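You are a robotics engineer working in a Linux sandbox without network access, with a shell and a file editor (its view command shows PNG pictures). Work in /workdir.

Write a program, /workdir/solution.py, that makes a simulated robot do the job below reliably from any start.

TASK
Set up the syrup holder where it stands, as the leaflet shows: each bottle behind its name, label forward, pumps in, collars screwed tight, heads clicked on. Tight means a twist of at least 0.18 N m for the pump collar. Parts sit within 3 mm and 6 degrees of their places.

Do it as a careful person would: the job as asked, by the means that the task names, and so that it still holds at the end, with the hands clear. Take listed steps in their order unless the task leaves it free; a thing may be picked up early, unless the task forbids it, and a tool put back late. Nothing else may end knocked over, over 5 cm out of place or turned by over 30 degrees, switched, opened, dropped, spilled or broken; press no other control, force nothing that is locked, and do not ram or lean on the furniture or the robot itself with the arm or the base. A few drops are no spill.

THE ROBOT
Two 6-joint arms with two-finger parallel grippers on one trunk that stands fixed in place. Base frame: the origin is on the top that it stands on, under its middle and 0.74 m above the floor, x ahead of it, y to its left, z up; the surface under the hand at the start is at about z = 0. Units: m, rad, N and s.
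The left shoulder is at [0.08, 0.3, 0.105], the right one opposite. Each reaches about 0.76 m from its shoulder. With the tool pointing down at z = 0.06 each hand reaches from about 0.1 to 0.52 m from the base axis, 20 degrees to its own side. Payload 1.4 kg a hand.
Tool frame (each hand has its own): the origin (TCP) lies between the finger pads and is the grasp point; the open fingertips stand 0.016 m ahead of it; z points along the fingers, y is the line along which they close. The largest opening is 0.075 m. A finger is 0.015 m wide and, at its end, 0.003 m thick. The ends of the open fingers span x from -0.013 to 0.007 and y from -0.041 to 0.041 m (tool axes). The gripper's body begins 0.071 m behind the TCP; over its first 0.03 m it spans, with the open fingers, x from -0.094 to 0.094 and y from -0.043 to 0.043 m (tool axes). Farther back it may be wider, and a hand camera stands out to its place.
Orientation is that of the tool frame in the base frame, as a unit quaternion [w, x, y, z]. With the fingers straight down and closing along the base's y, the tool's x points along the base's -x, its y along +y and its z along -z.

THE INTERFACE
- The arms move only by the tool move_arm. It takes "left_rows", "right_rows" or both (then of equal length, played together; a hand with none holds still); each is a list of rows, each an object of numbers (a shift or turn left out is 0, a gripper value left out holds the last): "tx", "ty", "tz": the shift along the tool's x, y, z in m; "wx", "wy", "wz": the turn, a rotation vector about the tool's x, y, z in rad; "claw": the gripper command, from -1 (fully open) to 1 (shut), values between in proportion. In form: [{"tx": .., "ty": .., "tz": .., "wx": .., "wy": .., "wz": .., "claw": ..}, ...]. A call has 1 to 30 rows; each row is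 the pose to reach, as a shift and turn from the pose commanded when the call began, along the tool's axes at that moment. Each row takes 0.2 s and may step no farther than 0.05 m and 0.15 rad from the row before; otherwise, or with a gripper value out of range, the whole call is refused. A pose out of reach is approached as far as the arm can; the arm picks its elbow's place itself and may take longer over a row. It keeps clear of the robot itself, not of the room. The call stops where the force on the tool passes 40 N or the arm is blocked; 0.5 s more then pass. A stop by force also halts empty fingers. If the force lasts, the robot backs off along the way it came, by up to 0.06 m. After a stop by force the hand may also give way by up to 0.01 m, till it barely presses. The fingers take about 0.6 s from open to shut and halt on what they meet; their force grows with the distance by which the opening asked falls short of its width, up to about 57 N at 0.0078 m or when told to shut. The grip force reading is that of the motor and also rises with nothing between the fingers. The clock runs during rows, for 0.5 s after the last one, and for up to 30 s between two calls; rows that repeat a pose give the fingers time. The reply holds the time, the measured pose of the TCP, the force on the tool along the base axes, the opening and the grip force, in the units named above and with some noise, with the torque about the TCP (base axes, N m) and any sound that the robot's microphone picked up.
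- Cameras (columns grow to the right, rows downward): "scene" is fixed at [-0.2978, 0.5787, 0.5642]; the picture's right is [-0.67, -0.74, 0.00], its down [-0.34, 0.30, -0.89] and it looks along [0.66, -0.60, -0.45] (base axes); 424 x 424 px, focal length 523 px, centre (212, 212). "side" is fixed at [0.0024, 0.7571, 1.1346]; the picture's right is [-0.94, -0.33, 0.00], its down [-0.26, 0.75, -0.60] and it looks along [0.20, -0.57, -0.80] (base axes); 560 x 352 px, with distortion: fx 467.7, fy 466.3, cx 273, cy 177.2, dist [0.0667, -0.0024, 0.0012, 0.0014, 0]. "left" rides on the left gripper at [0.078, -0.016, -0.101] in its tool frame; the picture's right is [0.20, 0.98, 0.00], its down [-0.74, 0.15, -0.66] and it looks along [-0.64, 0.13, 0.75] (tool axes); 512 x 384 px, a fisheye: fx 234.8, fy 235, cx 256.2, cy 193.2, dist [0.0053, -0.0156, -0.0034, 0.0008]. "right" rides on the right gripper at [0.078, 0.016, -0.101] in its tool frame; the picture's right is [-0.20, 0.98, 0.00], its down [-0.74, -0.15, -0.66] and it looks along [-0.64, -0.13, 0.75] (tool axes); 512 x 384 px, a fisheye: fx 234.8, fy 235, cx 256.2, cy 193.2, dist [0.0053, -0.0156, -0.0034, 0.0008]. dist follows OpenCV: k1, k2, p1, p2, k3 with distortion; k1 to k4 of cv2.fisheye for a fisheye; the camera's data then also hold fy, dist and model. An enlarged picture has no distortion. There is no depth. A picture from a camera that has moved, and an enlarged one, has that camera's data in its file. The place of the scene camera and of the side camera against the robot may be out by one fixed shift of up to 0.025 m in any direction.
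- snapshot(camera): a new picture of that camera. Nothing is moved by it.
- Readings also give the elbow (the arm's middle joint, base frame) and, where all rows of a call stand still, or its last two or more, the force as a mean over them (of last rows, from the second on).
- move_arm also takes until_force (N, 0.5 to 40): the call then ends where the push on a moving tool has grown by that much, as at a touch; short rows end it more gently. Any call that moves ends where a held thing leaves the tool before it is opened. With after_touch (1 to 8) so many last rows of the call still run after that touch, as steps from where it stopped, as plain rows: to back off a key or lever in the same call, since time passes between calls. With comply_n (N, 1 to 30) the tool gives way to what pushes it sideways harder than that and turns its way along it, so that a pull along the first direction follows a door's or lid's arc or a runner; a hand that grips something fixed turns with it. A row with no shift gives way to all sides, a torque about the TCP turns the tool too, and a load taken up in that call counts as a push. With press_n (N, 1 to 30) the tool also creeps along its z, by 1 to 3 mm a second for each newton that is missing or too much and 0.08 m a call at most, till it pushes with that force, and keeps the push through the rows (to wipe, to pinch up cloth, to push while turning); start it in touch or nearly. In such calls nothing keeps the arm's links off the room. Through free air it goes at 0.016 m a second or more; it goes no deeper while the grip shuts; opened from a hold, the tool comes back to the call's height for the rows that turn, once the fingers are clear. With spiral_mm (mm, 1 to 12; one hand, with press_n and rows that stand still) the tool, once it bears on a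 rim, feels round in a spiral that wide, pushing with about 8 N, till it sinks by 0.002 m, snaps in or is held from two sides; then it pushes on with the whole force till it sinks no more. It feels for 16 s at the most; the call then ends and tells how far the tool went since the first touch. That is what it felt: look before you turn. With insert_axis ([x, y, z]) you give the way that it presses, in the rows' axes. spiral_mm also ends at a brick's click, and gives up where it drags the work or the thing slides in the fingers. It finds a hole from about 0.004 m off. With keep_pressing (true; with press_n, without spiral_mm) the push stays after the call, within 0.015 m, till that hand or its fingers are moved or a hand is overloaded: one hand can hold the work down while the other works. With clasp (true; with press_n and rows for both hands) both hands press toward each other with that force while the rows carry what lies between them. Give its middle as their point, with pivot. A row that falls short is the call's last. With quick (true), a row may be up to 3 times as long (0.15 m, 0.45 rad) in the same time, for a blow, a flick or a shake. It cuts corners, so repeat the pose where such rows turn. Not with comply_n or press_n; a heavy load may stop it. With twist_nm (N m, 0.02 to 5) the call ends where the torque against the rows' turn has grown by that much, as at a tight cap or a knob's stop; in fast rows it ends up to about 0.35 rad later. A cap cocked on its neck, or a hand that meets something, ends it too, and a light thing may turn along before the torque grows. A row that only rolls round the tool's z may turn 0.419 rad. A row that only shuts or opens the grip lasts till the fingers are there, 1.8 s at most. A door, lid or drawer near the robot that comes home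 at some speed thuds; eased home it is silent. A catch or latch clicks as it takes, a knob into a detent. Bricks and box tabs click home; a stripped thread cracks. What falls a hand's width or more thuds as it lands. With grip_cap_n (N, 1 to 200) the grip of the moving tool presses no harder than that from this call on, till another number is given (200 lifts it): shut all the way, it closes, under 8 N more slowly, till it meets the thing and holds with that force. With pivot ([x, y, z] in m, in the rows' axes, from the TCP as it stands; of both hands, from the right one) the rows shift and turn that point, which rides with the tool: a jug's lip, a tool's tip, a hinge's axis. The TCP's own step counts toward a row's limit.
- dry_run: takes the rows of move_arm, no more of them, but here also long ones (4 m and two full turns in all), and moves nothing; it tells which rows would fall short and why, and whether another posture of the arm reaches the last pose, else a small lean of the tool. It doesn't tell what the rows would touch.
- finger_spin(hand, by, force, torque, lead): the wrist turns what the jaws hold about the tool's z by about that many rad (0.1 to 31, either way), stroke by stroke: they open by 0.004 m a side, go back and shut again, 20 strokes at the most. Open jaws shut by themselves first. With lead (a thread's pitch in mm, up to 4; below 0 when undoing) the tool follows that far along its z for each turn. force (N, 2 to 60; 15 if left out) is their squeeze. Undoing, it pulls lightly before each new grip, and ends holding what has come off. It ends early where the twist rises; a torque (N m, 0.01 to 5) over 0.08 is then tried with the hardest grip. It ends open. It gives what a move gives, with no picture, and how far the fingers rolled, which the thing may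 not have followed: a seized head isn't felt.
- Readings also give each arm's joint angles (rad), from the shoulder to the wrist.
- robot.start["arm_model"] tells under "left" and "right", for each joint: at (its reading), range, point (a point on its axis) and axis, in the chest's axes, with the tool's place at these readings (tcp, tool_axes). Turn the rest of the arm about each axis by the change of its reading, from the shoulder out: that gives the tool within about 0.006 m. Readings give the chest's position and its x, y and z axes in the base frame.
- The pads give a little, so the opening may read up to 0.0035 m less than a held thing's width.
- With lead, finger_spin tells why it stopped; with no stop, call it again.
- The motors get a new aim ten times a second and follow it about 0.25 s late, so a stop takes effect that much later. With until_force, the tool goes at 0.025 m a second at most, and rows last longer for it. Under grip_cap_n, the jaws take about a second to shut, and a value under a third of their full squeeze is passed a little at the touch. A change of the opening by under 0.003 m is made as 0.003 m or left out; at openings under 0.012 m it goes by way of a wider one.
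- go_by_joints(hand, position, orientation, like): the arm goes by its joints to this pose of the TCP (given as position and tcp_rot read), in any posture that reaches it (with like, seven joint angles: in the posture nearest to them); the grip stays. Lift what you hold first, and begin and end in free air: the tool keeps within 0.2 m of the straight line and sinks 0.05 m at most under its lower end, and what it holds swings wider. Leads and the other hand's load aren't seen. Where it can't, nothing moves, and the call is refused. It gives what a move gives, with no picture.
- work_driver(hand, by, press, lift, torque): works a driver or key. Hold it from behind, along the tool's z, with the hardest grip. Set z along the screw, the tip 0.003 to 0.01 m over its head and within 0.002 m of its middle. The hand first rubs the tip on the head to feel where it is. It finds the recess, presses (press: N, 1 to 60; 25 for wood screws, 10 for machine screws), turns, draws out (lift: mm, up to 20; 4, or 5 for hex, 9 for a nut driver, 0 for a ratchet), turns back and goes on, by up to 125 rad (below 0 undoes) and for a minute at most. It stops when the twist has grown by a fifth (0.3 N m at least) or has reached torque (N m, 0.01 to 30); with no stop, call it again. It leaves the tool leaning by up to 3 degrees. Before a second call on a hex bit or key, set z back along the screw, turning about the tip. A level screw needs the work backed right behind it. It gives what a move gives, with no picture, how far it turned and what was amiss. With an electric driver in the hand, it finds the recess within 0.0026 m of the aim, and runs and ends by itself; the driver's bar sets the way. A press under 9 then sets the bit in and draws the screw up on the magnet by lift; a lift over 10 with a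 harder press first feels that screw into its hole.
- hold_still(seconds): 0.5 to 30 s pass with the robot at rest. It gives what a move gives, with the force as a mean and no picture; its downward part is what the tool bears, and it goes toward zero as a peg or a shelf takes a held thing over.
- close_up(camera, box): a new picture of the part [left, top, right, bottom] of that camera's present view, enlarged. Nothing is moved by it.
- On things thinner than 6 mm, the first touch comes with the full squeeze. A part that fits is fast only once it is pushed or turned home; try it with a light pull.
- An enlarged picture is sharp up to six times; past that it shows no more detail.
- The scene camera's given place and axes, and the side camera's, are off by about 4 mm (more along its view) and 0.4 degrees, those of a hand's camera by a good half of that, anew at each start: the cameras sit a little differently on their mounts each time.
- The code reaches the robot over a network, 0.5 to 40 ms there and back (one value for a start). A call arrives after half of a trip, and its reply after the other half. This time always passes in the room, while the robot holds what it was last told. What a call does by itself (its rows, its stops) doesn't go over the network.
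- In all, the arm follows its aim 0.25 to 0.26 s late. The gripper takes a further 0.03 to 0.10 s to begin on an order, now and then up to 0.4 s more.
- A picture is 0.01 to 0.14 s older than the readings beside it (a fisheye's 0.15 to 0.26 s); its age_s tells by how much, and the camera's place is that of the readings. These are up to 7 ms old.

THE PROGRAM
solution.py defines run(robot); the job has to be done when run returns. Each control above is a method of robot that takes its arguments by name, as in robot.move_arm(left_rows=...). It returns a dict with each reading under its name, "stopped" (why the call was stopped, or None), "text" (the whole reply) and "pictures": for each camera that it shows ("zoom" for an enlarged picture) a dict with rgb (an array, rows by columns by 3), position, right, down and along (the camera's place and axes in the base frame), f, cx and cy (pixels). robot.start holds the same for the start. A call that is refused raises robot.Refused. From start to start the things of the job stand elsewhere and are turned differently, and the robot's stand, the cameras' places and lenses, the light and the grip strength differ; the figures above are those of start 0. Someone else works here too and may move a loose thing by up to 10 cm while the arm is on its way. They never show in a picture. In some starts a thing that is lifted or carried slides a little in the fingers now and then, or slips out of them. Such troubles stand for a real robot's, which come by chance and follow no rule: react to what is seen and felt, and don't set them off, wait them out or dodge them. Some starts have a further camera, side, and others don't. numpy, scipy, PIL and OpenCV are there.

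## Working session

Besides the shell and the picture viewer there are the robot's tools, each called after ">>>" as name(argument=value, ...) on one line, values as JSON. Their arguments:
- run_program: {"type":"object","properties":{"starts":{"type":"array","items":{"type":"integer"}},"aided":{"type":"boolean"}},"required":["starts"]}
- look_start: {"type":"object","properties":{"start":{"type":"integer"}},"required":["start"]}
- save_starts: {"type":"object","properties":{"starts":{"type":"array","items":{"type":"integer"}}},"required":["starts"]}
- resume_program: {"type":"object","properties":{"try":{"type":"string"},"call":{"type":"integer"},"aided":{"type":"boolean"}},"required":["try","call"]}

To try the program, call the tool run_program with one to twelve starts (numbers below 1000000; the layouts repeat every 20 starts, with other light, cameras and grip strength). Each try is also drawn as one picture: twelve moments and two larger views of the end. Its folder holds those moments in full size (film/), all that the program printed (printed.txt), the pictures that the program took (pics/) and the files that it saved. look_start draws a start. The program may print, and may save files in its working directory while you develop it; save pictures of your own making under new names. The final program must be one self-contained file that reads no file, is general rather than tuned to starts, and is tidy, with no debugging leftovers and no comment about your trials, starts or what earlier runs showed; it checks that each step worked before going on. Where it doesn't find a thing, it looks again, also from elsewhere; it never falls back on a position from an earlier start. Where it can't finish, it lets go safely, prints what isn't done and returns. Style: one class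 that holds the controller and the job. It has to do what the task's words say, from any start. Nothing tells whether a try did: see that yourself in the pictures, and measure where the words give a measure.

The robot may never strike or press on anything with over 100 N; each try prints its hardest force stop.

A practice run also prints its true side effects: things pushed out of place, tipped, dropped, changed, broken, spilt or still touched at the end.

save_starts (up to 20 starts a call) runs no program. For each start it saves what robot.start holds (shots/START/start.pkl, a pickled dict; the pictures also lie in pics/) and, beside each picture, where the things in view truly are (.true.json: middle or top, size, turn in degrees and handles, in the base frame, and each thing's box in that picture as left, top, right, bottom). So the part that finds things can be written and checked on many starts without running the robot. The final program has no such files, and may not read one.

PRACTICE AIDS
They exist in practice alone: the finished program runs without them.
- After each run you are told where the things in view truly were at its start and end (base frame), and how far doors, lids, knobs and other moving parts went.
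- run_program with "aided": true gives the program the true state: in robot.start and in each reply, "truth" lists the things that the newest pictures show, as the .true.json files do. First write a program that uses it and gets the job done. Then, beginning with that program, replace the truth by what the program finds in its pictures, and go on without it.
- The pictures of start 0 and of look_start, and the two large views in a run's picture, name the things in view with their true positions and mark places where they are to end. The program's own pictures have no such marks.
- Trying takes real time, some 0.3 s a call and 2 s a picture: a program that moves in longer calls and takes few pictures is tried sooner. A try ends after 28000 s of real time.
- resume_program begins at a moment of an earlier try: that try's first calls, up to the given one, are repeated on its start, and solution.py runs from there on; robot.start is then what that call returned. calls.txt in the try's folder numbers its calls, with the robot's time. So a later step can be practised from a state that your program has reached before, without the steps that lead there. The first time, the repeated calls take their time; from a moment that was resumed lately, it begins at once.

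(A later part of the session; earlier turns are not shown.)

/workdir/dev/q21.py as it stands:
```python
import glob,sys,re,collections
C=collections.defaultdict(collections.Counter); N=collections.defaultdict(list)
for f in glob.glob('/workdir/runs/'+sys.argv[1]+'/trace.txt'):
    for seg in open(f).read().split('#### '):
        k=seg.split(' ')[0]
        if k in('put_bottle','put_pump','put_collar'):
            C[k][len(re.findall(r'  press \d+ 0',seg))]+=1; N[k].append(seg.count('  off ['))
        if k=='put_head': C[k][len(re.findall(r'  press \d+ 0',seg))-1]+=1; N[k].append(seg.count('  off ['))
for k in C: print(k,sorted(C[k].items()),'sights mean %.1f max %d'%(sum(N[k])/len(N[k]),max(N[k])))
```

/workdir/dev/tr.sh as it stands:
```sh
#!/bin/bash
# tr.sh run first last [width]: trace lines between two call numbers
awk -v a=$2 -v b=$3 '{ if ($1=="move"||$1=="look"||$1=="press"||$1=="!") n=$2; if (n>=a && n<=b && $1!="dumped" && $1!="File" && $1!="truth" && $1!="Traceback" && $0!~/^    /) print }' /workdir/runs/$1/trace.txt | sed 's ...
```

>>> run_program(starts=[220,221,222,224,225,227,228,229,230,234,235,239], aided=true)

```text
start 220: the program ran to its end; ended at 943 s after 642 calls; force stops 0; side effects: none; picture: runs/036_start220/film.png
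truly, at the start (base frame, m): vanilla syrup bottle middle [0.417, 0.21, 0.073], turned 83.0 degrees; syrup pump middle [0.425, 0.038, 0.094], turned -90.0 degrees; caramel syrup bottle middle [0.405, 0.098, 0.073], turned 169.0 degrees; syrup pump middle [0.425, -0.027, 0.094], turned -90.0 degrees; mint syrup bottle middle [0.42, 0.29, 0.073], turned -90.0 degrees; syrup pump middle [0.425, -0.092, 0.094], turned -90.0 degrees; pump collar middle [0.223, 0.285, 0.017], turned 90.0 degrees; pump head middle [0.211, -0.079, 0.019], turned -134.0 degrees; pump collar middle [0.291, 0.285, 0.017], turned 90.0 degrees; pump head middle [0.282, -0.086, 0.019], turned 0.0 degrees; pump collar middle [0.353, 0.285, 0.017], turned 90.0 degrees; pump head middle [0.344, -0.086, 0.019], turned 0.0 degrees; syrup leaflet middle [0.586, -0.38, 0.133], turned -94.0 degrees; small drying board middle [0.335, 0.1, 0.067], turned -90.0 degrees; syrup holder middle [0.265, 0.1, 0.025], turned -90.0 degrees; teal t-shirt middle [0.306, -0.637, 0.037], its own corners (two of the hem, then the upper outer ends) [[0.29, -0.655, 0.005], [0.299, -0.604, 0.006], [0.27, -0.549, 0.005], [0.356, -0.682, 0.005]], the middle of its top edge [0.303, -0.609, 0.068], 18% lying open
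truly, at the end (base frame, m): vanilla syrup bottle middle [0.266, 0.175, 0.081], turned -92.0 degrees; syrup pump middle [0.266, 0.175, 0.106], turned -57.0 degrees; caramel syrup bottle middle [0.266, 0.1, 0.081], turned -92.0 degrees; syrup pump middle [0.266, 0.1, 0.106], turned -72.0 degrees; mint syrup bottle middle [0.265, 0.025, 0.081], turned -92.0 degrees; syrup pump middle [0.264, 0.024, 0.106], turned -100.0 degrees; pump collar middle [0.266, 0.175, 0.143], turned -21.0 degrees; pump head middle [0.25, 0.176, 0.186], turned -92.0 degrees; pump collar middle [0.265, 0.025, 0.143], turned 96.0 degrees; pump head middle [0.25, 0.1, 0.186], turned -90.0 degrees; pump collar middle [0.266, 0.1, 0.143], turned 80.0 degrees; pump head middle [0.249, 0.025, 0.186], turned -92.0 degrees; syrup holder middle [0.265, 0.1, 0.025], turned -90.0 degrees; small drying board middle [0.335, 0.1, 0.067], turned -90.0 degrees; syrup leaflet middle [0.586, -0.38, 0.133], turned -94.0 degrees; teal t-shirt middle [0.306, -0.637, 0.037], its own corners (two of the hem, then the upper outer ends) [[0.29, -0.655, 0.005], [0.299, -0.604, 0.006], [0.27, -0.549, 0.005], [0.356, -0.682, 0.005]], the middle of its top edge [0.303, -0.609, 0.068], 18% lying open
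end calls 642 min 29

start 221: the program ran to its end; ended at 1239 s after 902 calls; force stops 0; side effects: none; picture: runs/036_start221/film.png
truly, at the start (base frame, m): vanilla syrup bottle middle [0.431, 0.15, 0.073], turned -90.0 degrees; syrup pump middle [0.425, -0.012, 0.094], turned -90.0 degrees; caramel syrup bottle middle [0.439, 0.067, 0.073], turned -18.0 degrees; syrup pump middle [0.425, -0.077, 0.094], turned -90.0 degrees; mint syrup bottle middle [0.436, 0.24, 0.073], turned 130.0 degrees; syrup pump middle [0.425, -0.142, 0.094], turned -90.0 degrees; pump collar middle [0.214, 0.246, 0.017], turned 165.0 degrees; pump head middle [0.219, -0.116, 0.019], turned 9.0 degrees; pump collar middle [0.291, 0.235, 0.017], turned 90.0 degrees; pump head middle [0.282, -0.136, 0.019], turned 0.0 degrees; pump collar middle [0.353, 0.235, 0.017], turned 90.0 degrees; pump head middle [0.344, -0.136, 0.019], turned 0.0 degrees; syrup leaflet middle [0.599, -0.322, 0.133], turned -90.0 degrees; small drying board middle [0.335, 0.05, 0.067], turned -90.0 degrees; syrup holder middle [0.265, 0.05, 0.025], turned -90.0 degrees; teal t-shirt middle [0.306, -0.687, 0.037], its own corners (two of the hem, then the upper outer ends) [[0.29, -0.705, 0.005], [0.299, -0.654, 0.006], [0.27, -0.599, 0.005], [0.356, -0.732, 0.005]], the middle of its top edge [0.303, -0.659, 0.068], 18% lying open
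truly, at the end (base frame, m): vanilla syrup bottle middle [0.266, 0.125, 0.081], turned -92.0 degrees; syrup pump middle [0.266, 0.125, 0.106], turned -29.0 degrees; caramel syrup bottle middle [0.265, 0.05, 0.081], turned -93.0 degrees; syrup pump middle [0.265, -0.024, 0.106], turned -107.0 degrees; mint syrup bottle middle [0.265, -0.025, 0.081], turned -92.0 degrees; syrup pump middle [0.266, 0.049, 0.106], turned -107.0 degrees; pump collar middle [0.266, 0.125, 0.143], turned -151.0 degrees; pump head middle [0.25, 0.049, 0.186], turned -90.0 degrees; pump collar middle [0.265, -0.025, 0.143], turned 87.0 degrees; pump head middle [0.25, 0.125, 0.186], turned -90.0 degrees; pump collar middle [0.265, 0.05, 0.143], turned 81.0 degrees; pump head middle [0.249, -0.024, 0.186], turned -92.0 degrees; syrup holder middle [0.265, 0.05, 0.025], turned -90.0 degrees; syrup leaflet middle [0.599, -0.322, 0.133], turned -90.0 degrees; small drying board middle [0.335, 0.05, 0.067], turned -90.0 degrees; teal t-shirt middle [0.306, -0.687, 0.037], its own corners (two of the hem, then the upper outer ends) [[0.29, -0.705, 0.005], [0.299, -0.654, 0.006], [0.27, -0.599, 0.005], [0.356, -0.732, 0.005]], the middle of its top edge [0.303, -0.659, 0.068], 18% lying open
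end calls 902 min 38 64:the mint slipped out. 170:the mint slipped out. 701:INJECT head 69 705:something has been moved.

start 222: the program ran to its end; ended at 1031 s after 734 calls; force stops 0; side effects: none; picture: runs/036_start222/film.png
truly, at the start (base frame, m): vanilla syrup bottle middle [0.42, 0.102, 0.073], turned -90.0 degrees; syrup pump middle [0.425, -0.062, 0.094], turned -90.0 degrees; caramel syrup bottle middle [0.42, 0.014, 0.073], turned -90.0 degrees; syrup pump middle [0.425, -0.127, 0.094], turned -90.0 degrees; mint syrup bottle middle [0.42, 0.19, 0.073], turned -90.0 degrees; syrup pump middle [0.425, -0.192, 0.094], turned -90.0 degrees; pump collar middle [0.223, 0.185, 0.017], turned 90.0 degrees; pump head middle [0.202, -0.175, 0.019], turned 0.0 degrees; pump collar middle [0.291, 0.185, 0.017], turned 90.0 degrees; pump head middle [0.273, -0.16, 0.019], turned 115.0 degrees; pump collar middle [0.353, 0.185, 0.017], turned 90.0 degrees; pump head middle [0.344, -0.186, 0.019], turned 0.0 degrees; syrup leaflet middle [0.601, -0.436, 0.133], turned -91.0 degrees; small drying board middle [0.335, 0.0, 0.067], turned -90.0 degrees; syrup holder middle [0.265, 0.0, 0.025], turned -90.0 degrees; yellow bar cloth middle [0.321, 0.699, 0.023], its own corners [[0.331, 0.802, 0.012], [0.331, 0.694, 0.005], [0.335, 0.575, 0.038], [0.234, 0.734, 0.005]], 33% lying open
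truly, at the end (base frame, m): vanilla syrup bottle middle [0.265, 0.075, 0.081], turned -93.0 degrees; syrup pump middle [0.265, -0.074, 0.106], turned -102.0 degrees; caramel syrup bottle middle [0.266, 0.0, 0.081], turned -92.0 degrees; syrup pump middle [0.266, -0.001, 0.106], turned -102.0 degrees; mint syrup bottle middle [0.265, -0.075, 0.081], turned -93.0 degrees; syrup pump middle [0.265, 0.075, 0.106], turned -86.0 degrees; pump collar middle [0.265, -0.075, 0.143], turned 128.0 degrees; pump head middle [0.25, 0.076, 0.186], turned -92.0 degrees; pump collar middle [0.266, 0.0, 0.143], turned 97.0 degrees; pump head middle [0.249, -0.074, 0.186], turned -92.0 degrees; pump collar middle [0.265, 0.075, 0.143], turned 79.0 degrees; pump head middle [0.25, 0.0, 0.186], turned -91.0 degrees; syrup holder middle [0.265, 0.0, 0.025], turned -90.0 degrees; syrup leaflet middle [0.601, -0.436, 0.133], turned -91.0 degrees; small drying board middle [0.335, 0.0, 0.067], turned -90.0 degrees; yellow bar cloth middle [0.321, 0.699, 0.023], its own corners [[0.331, 0.802, 0.012], [0.331, 0.694, 0.005], [0.335, 0.575, 0.038], [0.234, 0.734, 0.005]], 33% lying open
end calls 734 min 33 96:the caramel slipped out.

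start 224: the program ran to its end; ended at 1037 s after 736 calls; force stops 0; side effects: none; picture: runs/036_start224/film.png
truly, at the start (base frame, m): vanilla syrup bottle middle [0.42, 0.102, 0.073], turned -90.0 degrees; syrup pump middle [0.425, -0.062, 0.094], turned -90.0 degrees; caramel syrup bottle middle [0.407, 0.001, 0.073], turned -123.0 degrees; syrup pump middle [0.425, -0.127, 0.094], turned -90.0 degrees; mint syrup bottle middle [0.431, 0.18, 0.073], turned 64.0 degrees; syrup pump middle [0.425, -0.192, 0.094], turned -90.0 degrees; pump collar middle [0.223, 0.185, 0.017], turned 90.0 degrees; pump head middle [0.22, -0.186, 0.019], turned 0.0 degrees; pump collar middle [0.291, 0.185, 0.017], turned 90.0 degrees; pump head middle [0.282, -0.186, 0.019], turned 0.0 degrees; pump collar middle [0.353, 0.185, 0.017], turned 90.0 degrees; pump head middle [0.34, -0.185, 0.019], turned -92.0 degrees; syrup leaflet middle [0.586, -0.487, 0.133], turned -94.0 degrees; small drying board middle [0.335, 0.0, 0.067], turned -90.0 degrees; syrup holder middle [0.265, 0.0, 0.025], turned -90.0 degrees; yellow bar cloth middle [0.321, 0.699, 0.023], its own corners [[0.331, 0.802, 0.012], [0.331, 0.694, 0.005], [0.335, 0.575, 0.038], [0.234, 0.734, 0.005]], 33% lying open
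truly, at the end (base frame, m): vanilla syrup bottle middle [0.265, 0.075, 0.081], turned -92.0 degrees; syrup pump middle [0.266, -0.074, 0.106], turned -82.0 degrees; caramel syrup bottle middle [0.265, 0.0, 0.081], turned -93.0 degrees; syrup pump middle [0.265, 0.0, 0.106], turned -87.0 degrees; mint syrup bottle middle [0.265, -0.075, 0.081], turned -92.0 degrees; syrup pump middle [0.266, 0.075, 0.106], turned -81.0 degrees; pump collar middle [0.265, -0.075, 0.143], turned 140.0 degrees; pump head middle [0.25, 0.075, 0.186], turned -91.0 degrees; pump collar middle [0.265, 0.0, 0.143], turned 108.0 degrees; pump head middle [0.249, 0.001, 0.186], turned -92.0 degrees; pump collar middle [0.265, 0.075, 0.143], turned 75.0 degrees; pump head middle [0.25, -0.074, 0.186], turned -92.0 degrees; syrup leaflet middle [0.586, -0.487, 0.133], turned -94.0 degrees; small drying board middle [0.335, 0.0, 0.067], turned -90.0 degrees; syrup holder middle [0.265, 0.0, 0.025], turned -90.0 degrees; yellow bar cloth middle [0.321, 0.699, 0.023], its own corners [[0.331, 0.802, 0.012], [0.331, 0.694, 0.005], [0.335, 0.575, 0.038], [0.234, 0.734, 0.005]], 33% lying open
end calls 736 min 33

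start 225: the program ran to its end; ended at 1100 s after 784 calls; force stops 0; side effects: none; picture: runs/036_start225/film.png
truly, at the start (base frame, m): vanilla syrup bottle middle [0.4, 0.106, 0.073], turned -177.0 degrees; syrup pump middle [0.425, -0.062, 0.094], turned -90.0 degrees; caramel syrup bottle middle [0.42, 0.014, 0.073], turned -90.0 degrees; syrup pump middle [0.425, -0.127, 0.094], turned -90.0 degrees; mint syrup bottle middle [0.42, 0.19, 0.073], turned -90.0 degrees; syrup pump middle [0.425, -0.192, 0.094], turned -90.0 degrees; pump collar middle [0.223, 0.185, 0.017], turned 90.0 degrees; pump head middle [0.194, -0.161, 0.019], turned -82.0 degrees; pump collar middle [0.291, 0.185, 0.017], turned 90.0 degrees; pump head middle [0.282, -0.186, 0.019], turned 0.0 degrees; pump collar middle [0.353, 0.185, 0.017], turned 90.0 degrees; pump head middle [0.361, -0.166, 0.019], turned 18.0 degrees; syrup leaflet middle [0.546, -0.459, 0.133], turned -90.0 degrees; small drying board middle [0.335, 0.0, 0.067], turned -90.0 degrees; syrup holder middle [0.265, 0.0, 0.025], turned -90.0 degrees; yellow bar cloth middle [0.321, 0.699, 0.023], its own corners [[0.331, 0.802, 0.012], [0.331, 0.694, 0.005], [0.335, 0.575, 0.038], [0.234, 0.734, 0.005]], 33% lying open
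truly, at the end (base frame, m): vanilla syrup bottle middle [0.266, 0.075, 0.081], turned -92.0 degrees; syrup pump middle [0.266, 0.0, 0.106], turned -62.0 degrees; caramel syrup bottle middle [0.265, 0.0, 0.081], turned -93.0 degrees; syrup pump middle [0.266, -0.074, 0.106], turned -52.0 degrees; mint syrup bottle middle [0.265, -0.074, 0.081], turned -91.0 degrees; syrup pump middle [0.265, 0.075, 0.106], turned -78.0 degrees; pump collar middle [0.265, -0.074, 0.143], turned 134.0 degrees; pump head middle [0.25, -0.001, 0.186], turned -90.0 degrees; pump collar middle [0.265, 0.0, 0.143], turned 54.0 degrees; pump head middle [0.25, 0.075, 0.186], turned -89.0 degrees; pump collar middle [0.266, 0.075, 0.143], turned 71.0 degrees; pump head middle [0.25, -0.074, 0.186], turned -91.0 degrees; syrup leaflet middle [0.546, -0.459, 0.133], turned -90.0 degrees; small drying board middle [0.335, 0.0, 0.067], turned -90.0 degrees; syrup holder middle [0.265, 0.0, 0.025], turned -90.0 degrees; yellow bar cloth middle [0.321, 0.699, 0.023], its own corners [[0.331, 0.802, 0.012], [0.331, 0.694, 0.005], [0.335, 0.575, 0.038], [0.234, 0.734, 0.005]], 33% lying open
end calls 784 min 35 600:the fingers do not get round the head.

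start 227: the program ran to its end; ended at 1036 s after 725 calls; force stops 0; side effects: none; picture: runs/036_start227/film.png
truly, at the start (base frame, m): vanilla syrup bottle middle [0.42, 0.102, 0.073], turned -90.0 degrees; syrup pump middle [0.425, -0.062, 0.094], turned -90.0 degrees; caramel syrup bottle middle [0.42, 0.014, 0.073], turned -90.0 degrees; syrup pump middle [0.425, -0.127, 0.094], turned -90.0 degrees; mint syrup bottle middle [0.42, 0.19, 0.073], turned -90.0 degrees; syrup pump middle [0.425, -0.192, 0.094], turned -90.0 degrees; pump collar middle [0.214, 0.165, 0.017], turned -154.0 degrees; pump head middle [0.22, -0.186, 0.019], turned 0.0 degrees; pump collar middle [0.291, 0.185, 0.017], turned 90.0 degrees; pump head middle [0.282, -0.186, 0.019], turned 0.0 degrees; pump collar middle [0.353, 0.185, 0.017], turned 90.0 degrees; pump head middle [0.344, -0.186, 0.019], turned 0.0 degrees; syrup leaflet middle [0.566, -0.457, 0.133], turned -91.0 degrees; small drying board middle [0.335, 0.0, 0.067], turned -90.0 degrees; syrup holder middle [0.265, 0.0, 0.025], turned -90.0 degrees; yellow bar cloth middle [0.321, 0.699, 0.023], its own corners [[0.331, 0.802, 0.012], [0.331, 0.694, 0.005], [0.335, 0.575, 0.038], [0.234, 0.734, 0.005]], 33% lying open
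truly, at the end (base frame, m): vanilla syrup bottle middle [0.265, 0.075, 0.081], turned -93.0 degrees; syrup pump middle [0.265, 0.001, 0.106], turned -67.0 degrees; caramel syrup bottle middle [0.265, 0.0, 0.081], turned -92.0 degrees; syrup pump middle [0.265, -0.074, 0.106], turned -66.0 degrees; mint syrup bottle middle [0.265, -0.075, 0.081], turned -91.0 degrees; syrup pump middle [0.266, 0.075, 0.106], turned -30.0 degrees; pump collar middle [0.265, -0.075, 0.143], turned 131.0 degrees; pump head middle [0.25, 0.075, 0.186], turned -91.0 degrees; pump collar middle [0.265, 0.0, 0.143], turned 85.0 degrees; pump head middle [0.25, 0.002, 0.186], turned -91.0 degrees; pump collar middle [0.265, 0.075, 0.143], turned 53.0 degrees; pump head middle [0.25, -0.073, 0.186], turned -91.0 degrees; syrup leaflet middle [0.566, -0.457, 0.133], turned -91.0 degrees; small drying board middle [0.335, 0.0, 0.067], turned -90.0 degrees; syrup holder middle [0.265, 0.0, 0.025], turned -90.0 degrees; yellow bar cloth middle [0.321, 0.699, 0.023], its own corners [[0.331, 0.802, 0.012], [0.331, 0.694, 0.005], [0.335, 0.575, 0.038], [0.234, 0.734, 0.005]], 33% lying open
end calls 725 min 32 596:INJECT head 68 596:no head can be taken to its place.

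start 228: the program ran to its end; ended at 1043 s after 725 calls; force stops 0; side effects: none; picture: runs/036_start228/film.png
truly, at the start (base frame, m): vanilla syrup bottle middle [0.427, 0.111, 0.073], turned -139.0 degrees; syrup pump middle [0.425, -0.062, 0.094], turned -90.0 degrees; caramel syrup bottle middle [0.406, 0.016, 0.073], turned 110.0 degrees; syrup pump middle [0.425, -0.127, 0.094], turned -90.0 degrees; mint syrup bottle middle [0.42, 0.19, 0.073], turned -90.0 degrees; syrup pump middle [0.425, -0.192, 0.094], turned -90.0 degrees; pump collar middle [0.21, 0.18, 0.017], turned -26.0 degrees; pump head middle [0.22, -0.186, 0.019], turned 0.0 degrees; pump collar middle [0.291, 0.185, 0.017], turned 90.0 degrees; pump head middle [0.275, -0.173, 0.019], turned -174.0 degrees; pump collar middle [0.353, 0.185, 0.017], turned 90.0 degrees; pump head middle [0.344, -0.186, 0.019], turned 0.0 degrees; syrup leaflet middle [0.589, -0.463, 0.133], turned -94.0 degrees; small drying board middle [0.335, 0.0, 0.067], turned -90.0 degrees; syrup holder middle [0.265, 0.0, 0.025], turned -90.0 degrees; yellow bar cloth middle [0.321, 0.699, 0.023], its own corners [[0.331, 0.802, 0.012], [0.331, 0.694, 0.005], [0.335, 0.575, 0.038], [0.234, 0.734, 0.005]], 33% lying open
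truly, at the end (base frame, m): vanilla syrup bottle middle [0.266, 0.075, 0.081], turned -92.0 degrees; syrup pump middle [0.266, -0.074, 0.106], turned -102.0 degrees; caramel syrup bottle middle [0.265, 0.001, 0.081], turned -92.0 degrees; syrup pump middle [0.264, 0.0, 0.106], turned -107.0 degrees; mint syrup bottle middle [0.265, -0.075, 0.081], turned -92.0 degrees; syrup pump middle [0.266, 0.074, 0.106], turned -83.0 degrees; pump collar middle [0.265, -0.075, 0.143], turned 24.0 degrees; pump head middle [0.25, 0.075, 0.186], turned -92.0 degrees; pump collar middle [0.265, 0.001, 0.143], turned 99.0 degrees; pump head middle [0.249, 0.0, 0.186], turned -91.0 degrees; pump collar middle [0.266, 0.075, 0.143], turned 78.0 degrees; pump head middle [0.25, -0.074, 0.186], turned -91.0 degrees; syrup leaflet middle [0.589, -0.463, 0.133], turned -94.0 degrees; small drying board middle [0.335, 0.0, 0.067], turned -90.0 degrees; syrup holder middle [0.265, 0.0, 0.025], turned -90.0 degrees; yellow bar cloth middle [0.321, 0.699, 0.023], its own corners [[0.331, 0.802, 0.012], [0.331, 0.694, 0.005], [0.335, 0.575, 0.038], [0.234, 0.734, 0.005]], 33% lying open
end calls 725 min 32 143:INJECT vanilla 45 147:something has been moved.

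start 229: the program ran to its end; ended at 1271 s after 737 calls; force stops 0; side effects: none; picture: runs/036_start229/film.png
truly, at the start (base frame, m): vanilla syrup bottle middle [0.37, 0.152, 0.073], turned -90.0 degrees; syrup pump middle [0.375, -0.012, 0.094], turned -90.0 degrees; caramel syrup bottle middle [0.37, 0.064, 0.073], turned -90.0 degrees; syrup pump middle [0.375, -0.077, 0.094], turned -90.0 degrees; mint syrup bottle middle [0.381, 0.245, 0.073], turned 115.0 degrees; syrup pump middle [0.375, -0.142, 0.094], turned -90.0 degrees; pump collar middle [0.173, 0.235, 0.017], turned 90.0 degrees; pump head middle [0.162, -0.109, 0.019], turned 175.0 degrees; pump collar middle [0.241, 0.235, 0.017], turned 90.0 degrees; pump head middle [0.232, -0.136, 0.019], turned 0.0 degrees; pump collar middle [0.303, 0.235, 0.017], turned 90.0 degrees; pump head middle [0.315, -0.118, 0.019], turned 178.0 degrees; syrup leaflet middle [0.519, -0.426, 0.133], turned -91.0 degrees; syrup holder middle [0.215, 0.05, 0.025], turned -90.0 degrees; small drying board middle [0.285, 0.05, 0.067], turned -90.0 degrees; teal t-shirt middle [0.256, -0.687, 0.037], its own corners (two of the hem, then the upper outer ends) [[0.24, -0.705, 0.005], [0.249, -0.654, 0.006], [0.22, -0.599, 0.005], [0.306, -0.732, 0.005]], the middle of its top edge [0.253, -0.659, 0.068], 18% lying open
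truly, at the end (base frame, m): vanilla syrup bottle middle [0.215, 0.125, 0.081], turned -91.0 degrees; syrup pump middle [0.215, 0.049, 0.106], turned -65.0 degrees; caramel syrup bottle middle [0.215, 0.05, 0.081], turned -93.0 degrees; syrup pump middle [0.214, -0.026, 0.106], turned -72.0 degrees; mint syrup bottle middle [0.215, -0.026, 0.081], turned -91.0 degrees; syrup pump middle [0.215, 0.126, 0.106], turned -20.0 degrees; pump collar middle [0.215, 0.125, 0.143], turned -9.0 degrees; pump head middle [0.162, -0.109, 0.019], turned 175.0 degrees; pump collar middle [0.215, -0.026, 0.143], turned 118.0 degrees; pump head middle [0.226, -0.142, 0.019], turned -82.0 degrees; pump collar middle [0.215, 0.05, 0.143], turned 86.0 degrees; pump head middle [0.276, -0.083, 0.019], turned 110.0 degrees; small drying board middle [0.285, 0.05, 0.067], turned -90.0 degrees; syrup holder middle [0.215, 0.05, 0.025], turned -90.0 degrees; syrup leaflet middle [0.519, -0.426, 0.133], turned -91.0 degrees
end calls 737 min 39 695:the left hand found no free way. 709:the left hand found no free way. 710:the left hand found no free way. 711:the left hand found no free way. 712:the left hand found no free way. 713:the left hand found no free way. GAVE UP put_head 714:the left hand found no free way. 715:the left hand found no free way. 716:the left hand found no free way. 717:the left hand found no free way. 718:the left hand found no free way.

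start 230: the program ran to its end; ended at 1034 s after 705 calls; force stops 0; side effects: none; picture: runs/036_start230/film.png
truly, at the start (base frame, m): vanilla syrup bottle middle [0.434, 0.135, 0.073], turned 165.0 degrees; syrup pump middle [0.425, -0.012, 0.094], turned -90.0 degrees; caramel syrup bottle middle [0.42, 0.064, 0.073], turned -90.0 degrees; syrup pump middle [0.425, -0.077, 0.094], turned -90.0 degrees; mint syrup bottle middle [0.42, 0.24, 0.073], turned -90.0 degrees; syrup pump middle [0.425, -0.142, 0.094], turned -90.0 degrees; pump collar middle [0.223, 0.235, 0.017], turned 90.0 degrees; pump head middle [0.226, -0.117, 0.019], turned -154.0 degrees; pump collar middle [0.291, 0.235, 0.017], turned 90.0 degrees; pump head middle [0.282, -0.136, 0.019], turned 0.0 degrees; pump collar middle [0.353, 0.235, 0.017], turned 90.0 degrees; pump head middle [0.344, -0.136, 0.019], turned 0.0 degrees; syrup leaflet middle [0.563, -0.441, 0.133], turned -90.0 degrees; small drying board middle [0.335, 0.05, 0.067], turned -90.0 degrees; syrup holder middle [0.265, 0.05, 0.025], turned -90.0 degrees; teal t-shirt middle [0.306, -0.687, 0.037], its own corners (two of the hem, then the upper outer ends) [[0.29, -0.705, 0.005], [0.299, -0.654, 0.006], [0.27, -0.599, 0.005], [0.356, -0.732, 0.005]], the middle of its top edge [0.303, -0.659, 0.068], 18% lying open
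truly, at the end (base frame, m): vanilla syrup bottle middle [0.266, 0.125, 0.081], turned -92.0 degrees; syrup pump middle [0.266, 0.125, 0.106], turned -154.0 degrees; caramel syrup bottle middle [0.265, 0.05, 0.081], turned -92.0 degrees; syrup pump middle [0.265, -0.025, 0.106], turned -88.0 degrees; mint syrup bottle middle [0.266, -0.025, 0.081], turned -92.0 degrees; syrup pump middle [0.265, 0.05, 0.106], turned -102.0 degrees; pump collar middle [0.266, -0.025, 0.143], turned 109.0 degrees; pump head middle [0.25, 0.05, 0.186], turned -91.0 degrees; pump collar middle [0.265, 0.05, 0.143], turned 121.0 degrees; pump head middle [0.25, 0.125, 0.186], turned -90.0 degrees; pump collar middle [0.266, 0.125, 0.143], turned 88.0 degrees; pump head middle [0.249, -0.024, 0.186], turned -92.0 degrees; syrup leaflet middle [0.563, -0.441, 0.133], turned -90.0 degrees; syrup holder middle [0.265, 0.05, 0.025], turned -90.0 degrees; small drying board middle [0.335, 0.05, 0.067], turned -90.0 degrees; teal t-shirt middle [0.306, -0.687, 0.037], its own corners (two of the hem, then the upper outer ends) [[0.29, -0.705, 0.005], [0.299, -0.654, 0.006], [0.27, -0.599, 0.005], [0.356, -0.732, 0.005]], the middle of its top edge [0.303, -0.659, 0.068], 18% lying open
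end calls 705 min 33 595:INJECT head 67 599:something has been moved.

start 234: the program ran to its end; ended at 1031 s after 712 calls; force stops 0; side effects: none; picture: runs/036_start234/film.png
truly, at the start (base frame, m): vanilla syrup bottle middle [0.42, 0.102, 0.073], turned -90.0 degrees; syrup pump middle [0.425, -0.062, 0.094], turned -90.0 degrees; caramel syrup bottle middle [0.402, -0.004, 0.073], turned 168.0 degrees; syrup pump middle [0.425, -0.127, 0.094], turned -90.0 degrees; mint syrup bottle middle [0.42, 0.19, 0.073], turned -90.0 degrees; syrup pump middle [0.425, -0.192, 0.094], turned -90.0 degrees; pump collar middle [0.205, 0.171, 0.017], turned -24.0 degrees; pump head middle [0.217, -0.171, 0.019], turned 87.0 degrees; pump collar middle [0.291, 0.185, 0.017], turned 90.0 degrees; pump head middle [0.282, -0.186, 0.019], turned 0.0 degrees; pump collar middle [0.353, 0.185, 0.017], turned 90.0 degrees; pump head middle [0.344, -0.186, 0.019], turned 0.0 degrees; syrup leaflet middle [0.561, -0.495, 0.133], turned -94.0 degrees; small drying board middle [0.335, 0.0, 0.067], turned -90.0 degrees; syrup holder middle [0.265, 0.0, 0.025], turned -90.0 degrees; yellow bar cloth middle [0.321, 0.699, 0.023], its own corners [[0.331, 0.802, 0.012], [0.331, 0.694, 0.005], [0.335, 0.575, 0.038], [0.234, 0.734, 0.005]], 33% lying open
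truly, at the end (base frame, m): vanilla syrup bottle middle [0.265, 0.075, 0.081], turned -92.0 degrees; syrup pump middle [0.265, -0.075, 0.106], turned -76.0 degrees; caramel syrup bottle middle [0.265, 0.0, 0.081], turned -92.0 degrees; syrup pump middle [0.264, 0.0, 0.106], turned -74.0 degrees; mint syrup bottle middle [0.265, -0.075, 0.081], turned -93.0 degrees; syrup pump middle [0.265, 0.075, 0.106], turned -31.0 degrees; pump collar middle [0.265, -0.075, 0.143], turned 43.0 degrees; pump head middle [0.25, -0.075, 0.186], turned -91.0 degrees; pump collar middle [0.265, 0.0, 0.143], turned 51.0 degrees; pump head middle [0.25, 0.076, 0.186], turned -92.0 degrees; pump collar middle [0.265, 0.075, 0.143], turned 73.0 degrees; pump head middle [0.248, 0.0, 0.186], turned -92.0 degrees; syrup leaflet middle [0.561, -0.495, 0.133], turned -94.0 degrees; small drying board middle [0.335, 0.0, 0.067], turned -90.0 degrees; syrup holder middle [0.265, 0.0, 0.025], turned -90.0 degrees; yellow bar cloth middle [0.321, 0.699, 0.023], its own corners [[0.331, 0.802, 0.012], [0.331, 0.694, 0.005], [0.335, 0.575, 0.038], [0.234, 0.734, 0.005]], 33% lying open
end calls 712 min 33 54:INJECT holder 54 58:something has been moved.

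start 235: the program ran to its end; ended at 1041 s after 738 calls; force stops 0; side effects: none; picture: runs/036_start235/film.png
truly, at the start (base frame, m): vanilla syrup bottle middle [0.42, 0.102, 0.073], turned -90.0 degrees; syrup pump middle [0.425, -0.062, 0.094], turned -90.0 degrees; caramel syrup bottle middle [0.42, 0.014, 0.073], turned -90.0 degrees; syrup pump middle [0.425, -0.127, 0.094], turned -90.0 degrees; mint syrup bottle middle [0.434, 0.192, 0.073], turned 83.0 degrees; syrup pump middle [0.425, -0.192, 0.094], turned -90.0 degrees; pump collar middle [0.223, 0.185, 0.017], turned 90.0 degrees; pump head middle [0.22, -0.186, 0.019], turned 0.0 degrees; pump collar middle [0.291, 0.185, 0.017], turned 90.0 degrees; pump head middle [0.282, -0.186, 0.019], turned 0.0 degrees; pump collar middle [0.353, 0.185, 0.017], turned 90.0 degrees; pump head middle [0.344, -0.186, 0.019], turned 0.0 degrees; syrup leaflet middle [0.551, -0.466, 0.133], turned -88.0 degrees; small drying board middle [0.335, 0.0, 0.067], turned -90.0 degrees; syrup holder middle [0.265, 0.0, 0.025], turned -90.0 degrees; yellow bar cloth middle [0.321, 0.699, 0.023], its own corners [[0.331, 0.802, 0.012], [0.331, 0.694, 0.005], [0.335, 0.575, 0.038], [0.234, 0.734, 0.005]], 33% lying open
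truly, at the end (base frame, m): vanilla syrup bottle middle [0.265, 0.075, 0.081], turned -93.0 degrees; syrup pump middle [0.265, 0.0, 0.106], turned -103.0 degrees; caramel syrup bottle middle [0.265, 0.0, 0.081], turned -92.0 degrees; syrup pump middle [0.264, -0.075, 0.106], turned -64.0 degrees; mint syrup bottle middle [0.265, -0.075, 0.081], turned -92.0 degrees; syrup pump middle [0.266, 0.074, 0.106], turned -32.0 degrees; pump collar middle [0.265, -0.075, 0.143], turned 142.0 degrees; pump head middle [0.25, 0.075, 0.186], turned -92.0 degrees; pump collar middle [0.265, 0.0, 0.143], turned 112.0 degrees; pump head middle [0.25, 0.0, 0.186], turned -91.0 degrees; pump collar middle [0.265, 0.075, 0.143], turned 78.0 degrees; pump head middle [0.249, -0.075, 0.186], turned -93.0 degrees; syrup leaflet middle [0.551, -0.466, 0.133], turned -88.0 degrees; small drying board middle [0.335, 0.0, 0.067], turned -90.0 degrees; syrup holder middle [0.265, 0.0, 0.025], turned -90.0 degrees; yellow bar cloth middle [0.321, 0.699, 0.023], its own corners [[0.331, 0.802, 0.012], [0.331, 0.694, 0.005], [0.335, 0.575, 0.038], [0.234, 0.734, 0.005]], 33% lying open
end calls 738 min 33

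start 239: the program ran to its end; ended at 988 s after 674 calls; force stops 0; side effects: none; picture: runs/036_start239/film.png
truly, at the start (base frame, m): vanilla syrup bottle middle [0.42, 0.102, 0.073], turned -90.0 degrees; syrup pump middle [0.425, -0.062, 0.094], turned -90.0 degrees; caramel syrup bottle middle [0.42, 0.014, 0.073], turned -90.0 degrees; syrup pump middle [0.425, -0.127, 0.094], turned -90.0 degrees; mint syrup bottle middle [0.425, 0.171, 0.073], turned 5.0 degrees; syrup pump middle [0.425, -0.192, 0.094], turned -90.0 degrees; pump collar middle [0.223, 0.185, 0.017], turned 90.0 degrees; pump head middle [0.22, -0.186, 0.019], turned 0.0 degrees; pump collar middle [0.291, 0.185, 0.017], turned 90.0 degrees; pump head middle [0.282, -0.186, 0.019], turned 0.0 degrees; pump collar middle [0.353, 0.185, 0.017], turned 90.0 degrees; pump head middle [0.344, -0.186, 0.019], turned 0.0 degrees; syrup leaflet middle [0.556, -0.499, 0.133], turned -94.0 degrees; small drying board middle [0.335, 0.0, 0.067], turned -90.0 degrees; syrup holder middle [0.265, 0.0, 0.025], turned -90.0 degrees; yellow bar cloth middle [0.321, 0.699, 0.023], its own corners [[0.331, 0.802, 0.012], [0.331, 0.694, 0.005], [0.335, 0.575, 0.038], [0.234, 0.734, 0.005]], 33% lying open
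truly, at the end (base frame, m): vanilla syrup bottle middle [0.266, 0.075, 0.081], turned -92.0 degrees; syrup pump middle [0.266, -0.075, 0.106], turned -112.0 degrees; caramel syrup bottle middle [0.266, 0.0, 0.081], turned -92.0 degrees; syrup pump middle [0.265, 0.001, 0.106], turned -50.0 degrees; mint syrup bottle middle [0.265, -0.075, 0.081], turned -92.0 degrees; syrup pump middle [0.265, 0.075, 0.106], turned -44.0 degrees; pump collar middle [0.265, -0.075, 0.143], turned 5.0 degrees; pump head middle [0.249, 0.075, 0.186], turned -92.0 degrees; pump collar middle [0.266, 0.0, 0.143], turned 98.0 degrees; pump head middle [0.25, 0.001, 0.186], turned -91.0 degrees; pump collar middle [0.266, 0.075, 0.143], turned 77.0 degrees; pump head middle [0.25, -0.075, 0.186], turned -91.0 degrees; syrup leaflet middle [0.556, -0.499, 0.133], turned -94.0 degrees; syrup holder middle [0.265, 0.0, 0.025], turned -90.0 degrees; small drying board middle [0.335, 0.0, 0.067], turned -90.0 degrees; yellow bar cloth middle [0.321, 0.699, 0.023], its own corners [[0.331, 0.802, 0.012], [0.331, 0.694, 0.005], [0.335, 0.575, 0.038], [0.234, 0.734, 0.005]], 33% lying open
end calls 674 min 32
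```

```bash
cd /workdir/dev; ./tr.sh 036_start229 660 711 230 | grep -v "^ look\|^ off\|RuntimeError" | tail -32; python q21.py "036*"
```

```text
 move 673 r by [-0.2 0.3 -6.6] 1° off [ 1.2 -0.2 0.9] [ 0.2 0.1 -0.0 ] F [ 0.0 -0.0 0.] w 26.8
 move 676 r by [ -1.0 0.0 -15.] 0° off [0.9 1.9 3.1] [ 0.2 -0.4 -0.1] F [1.0 0.0 4.] w 26.8
 move 680 r by [-17.1 -2.9 36.1] 0° off [-1.9 -1.5 -4.8] [-0.8 0.6 0.1] F [ 1.0 0.0 -2.] w 43.9
 take head (231.1 -142.3 9.2 | -1.2 -0.0 8.8) left -20/34 -30/33 to (204.6 122.6 188.5 | 0.0 0.0 -0.8)
 move 682 r by [ 136.6 -129.5 106.7] 75° off [ 0.8 -1.5 2.3] [ 0.4 -0.5 -0.3] F [ 2.0 -2.0 2.] w 74.8
 move 683 l by [-103.6 -143.8 -112.2] 69° off [ 2.9 -0.4 -0.5] [ 0.4 -0.2 0.1] F [ 1.0 -10.0 1.] w 43.8
 move 684 r by [-16.0 256.7 103.5] 10° off [-0.7 -0.4 1.2] [ 0.6 -0.2 -0.2] F [-1.0 -1.0 -3.] w 74.8
 move 687 l by [ 10.1 -5.5 -19.1] 1° off [-1.0 -0.5 3.3] [-0.0 -0.2 0.1] F [-0.0 1.0 2.] w 43.8
 move 689 l by [ 8.9 -2.8 -16.0 ] 0° off [-0.4 -0.2 1.7] [-0.3 -0.1 0.1] F [-1.0 2.0 1.] w 43.8
 move 692 l by [ 0.0 0.0 18.] 0° off [-0.3 1.1 -6.5] [0.8 0.1 0.1] F [ 0.0 -1.0 -2.] w 26.7
 move 694 r by [-109.5 -220.8 -7.3] 35° off [-0.9 1.7 2.3] [-0.8 0.1 -0.0 ] F [2.0 1.0 2.] w 74.8
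 ! 695 move_arm None ['left hand out of reach, approached as far as the arm can: row 1 (row 1: the arm would meet the other arm; short by 0.012 m and 0.035 rad)']
 move 695 l by [-27.0 264.6 183.3] 10° off [ 27.5 -264.7 -182.3] [-0.1 -1.3 10.1] F [ 0.0 -4.0 -0.] w 26.7
Trouble: the left hand found no free way.
 RECOVER call 695
 ! 696 move_arm None ['left hand out of reach, approached as far as the arm can: row 1 (row 1: the arm would meet the other arm; short by 0.004 m and 0.017 rad)']
 move 696 l by [-0.8 -0.1 3.9] 1° off [-0.9 -0.9 -2.0 ] [-0.0 0.4 0.2] F [ 2.0 -9.0 0.] w 26.7
 move 700 l by [-1.0 0.5 -3.5] 1° off [2.0 0.9 1.8] [-0.1 -0.2 -0.0 ] F [-0.0 -3.0 0.] w 26.7
 move 703 l by [ -1.8 -0.2 -15.7] 0° off [ 0.5 -2.9 1.6] [-0.4 -0.1 0.0 ] F [ 1.0 -3.0 2.] w 26.7
 move 707 l by [-20.9 8.4 33.1] 0° off [-0.7 1.4 -3.4] [ 0.3 0.4 -0.1] F [-0.0 0.0 -1.] w 43.7
 ! 709 move_arm None ['left hand out of reach, approached as far as the arm can: row 2 (row 2: the arm would meet the other arm; short by 0.018 m and 0.017 rad)']
 move 709 l by [150.3 388.4 170.6] 28° off [-133.9 -389.0 -146.2] [-2.4 -4.0 29.2] F [-0.0 1.0 -1.] w 74.7
Trouble: the left hand found no free way.
 RECOVER call 709
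 ! 710 move_arm None ['left hand out of reach, approached as far as the arm can: row 1 (row 1: the arm would meet the other arm; short by 0.014 m and 0.017 rad)']
 move 710 l by [106.3 381.5 161.8] 36° off [-105.6 -381.1 -161.6] [-0.7 -1.8 36.1] F [-0.0 1.0 -1.] w 74.7
Trouble: the left hand found no free way.
 RECOVER call 710
 ! 711 move_arm None ['left hand out of reach, approached as far as the arm can: row 1 (row 1: the arm would meet the other arm; short by 0.015 m and 0.017 rad)']
 move 711 l by [125.0 419.4 153.2] 31° off [-124.8 -419.5 -152.9] [-2.5 -4.1 31.1] F [-1.0 0.0 -1.] w 74.7
Trouble: the left hand found no free way.
 RECOVER call 711
put_bottle [(0, 36)] sights mean 4.9 max 12
put_pump [(0, 36)] sights mean 5.8 max 8
put_collar [(0, 24), (1, 10), (3, 1), (5, 1)] sights mean 6.5 max 17
put_head [(-1, 3), (0, 25), (1, 7), (3, 1)] sights mean 4.3 max 15
```

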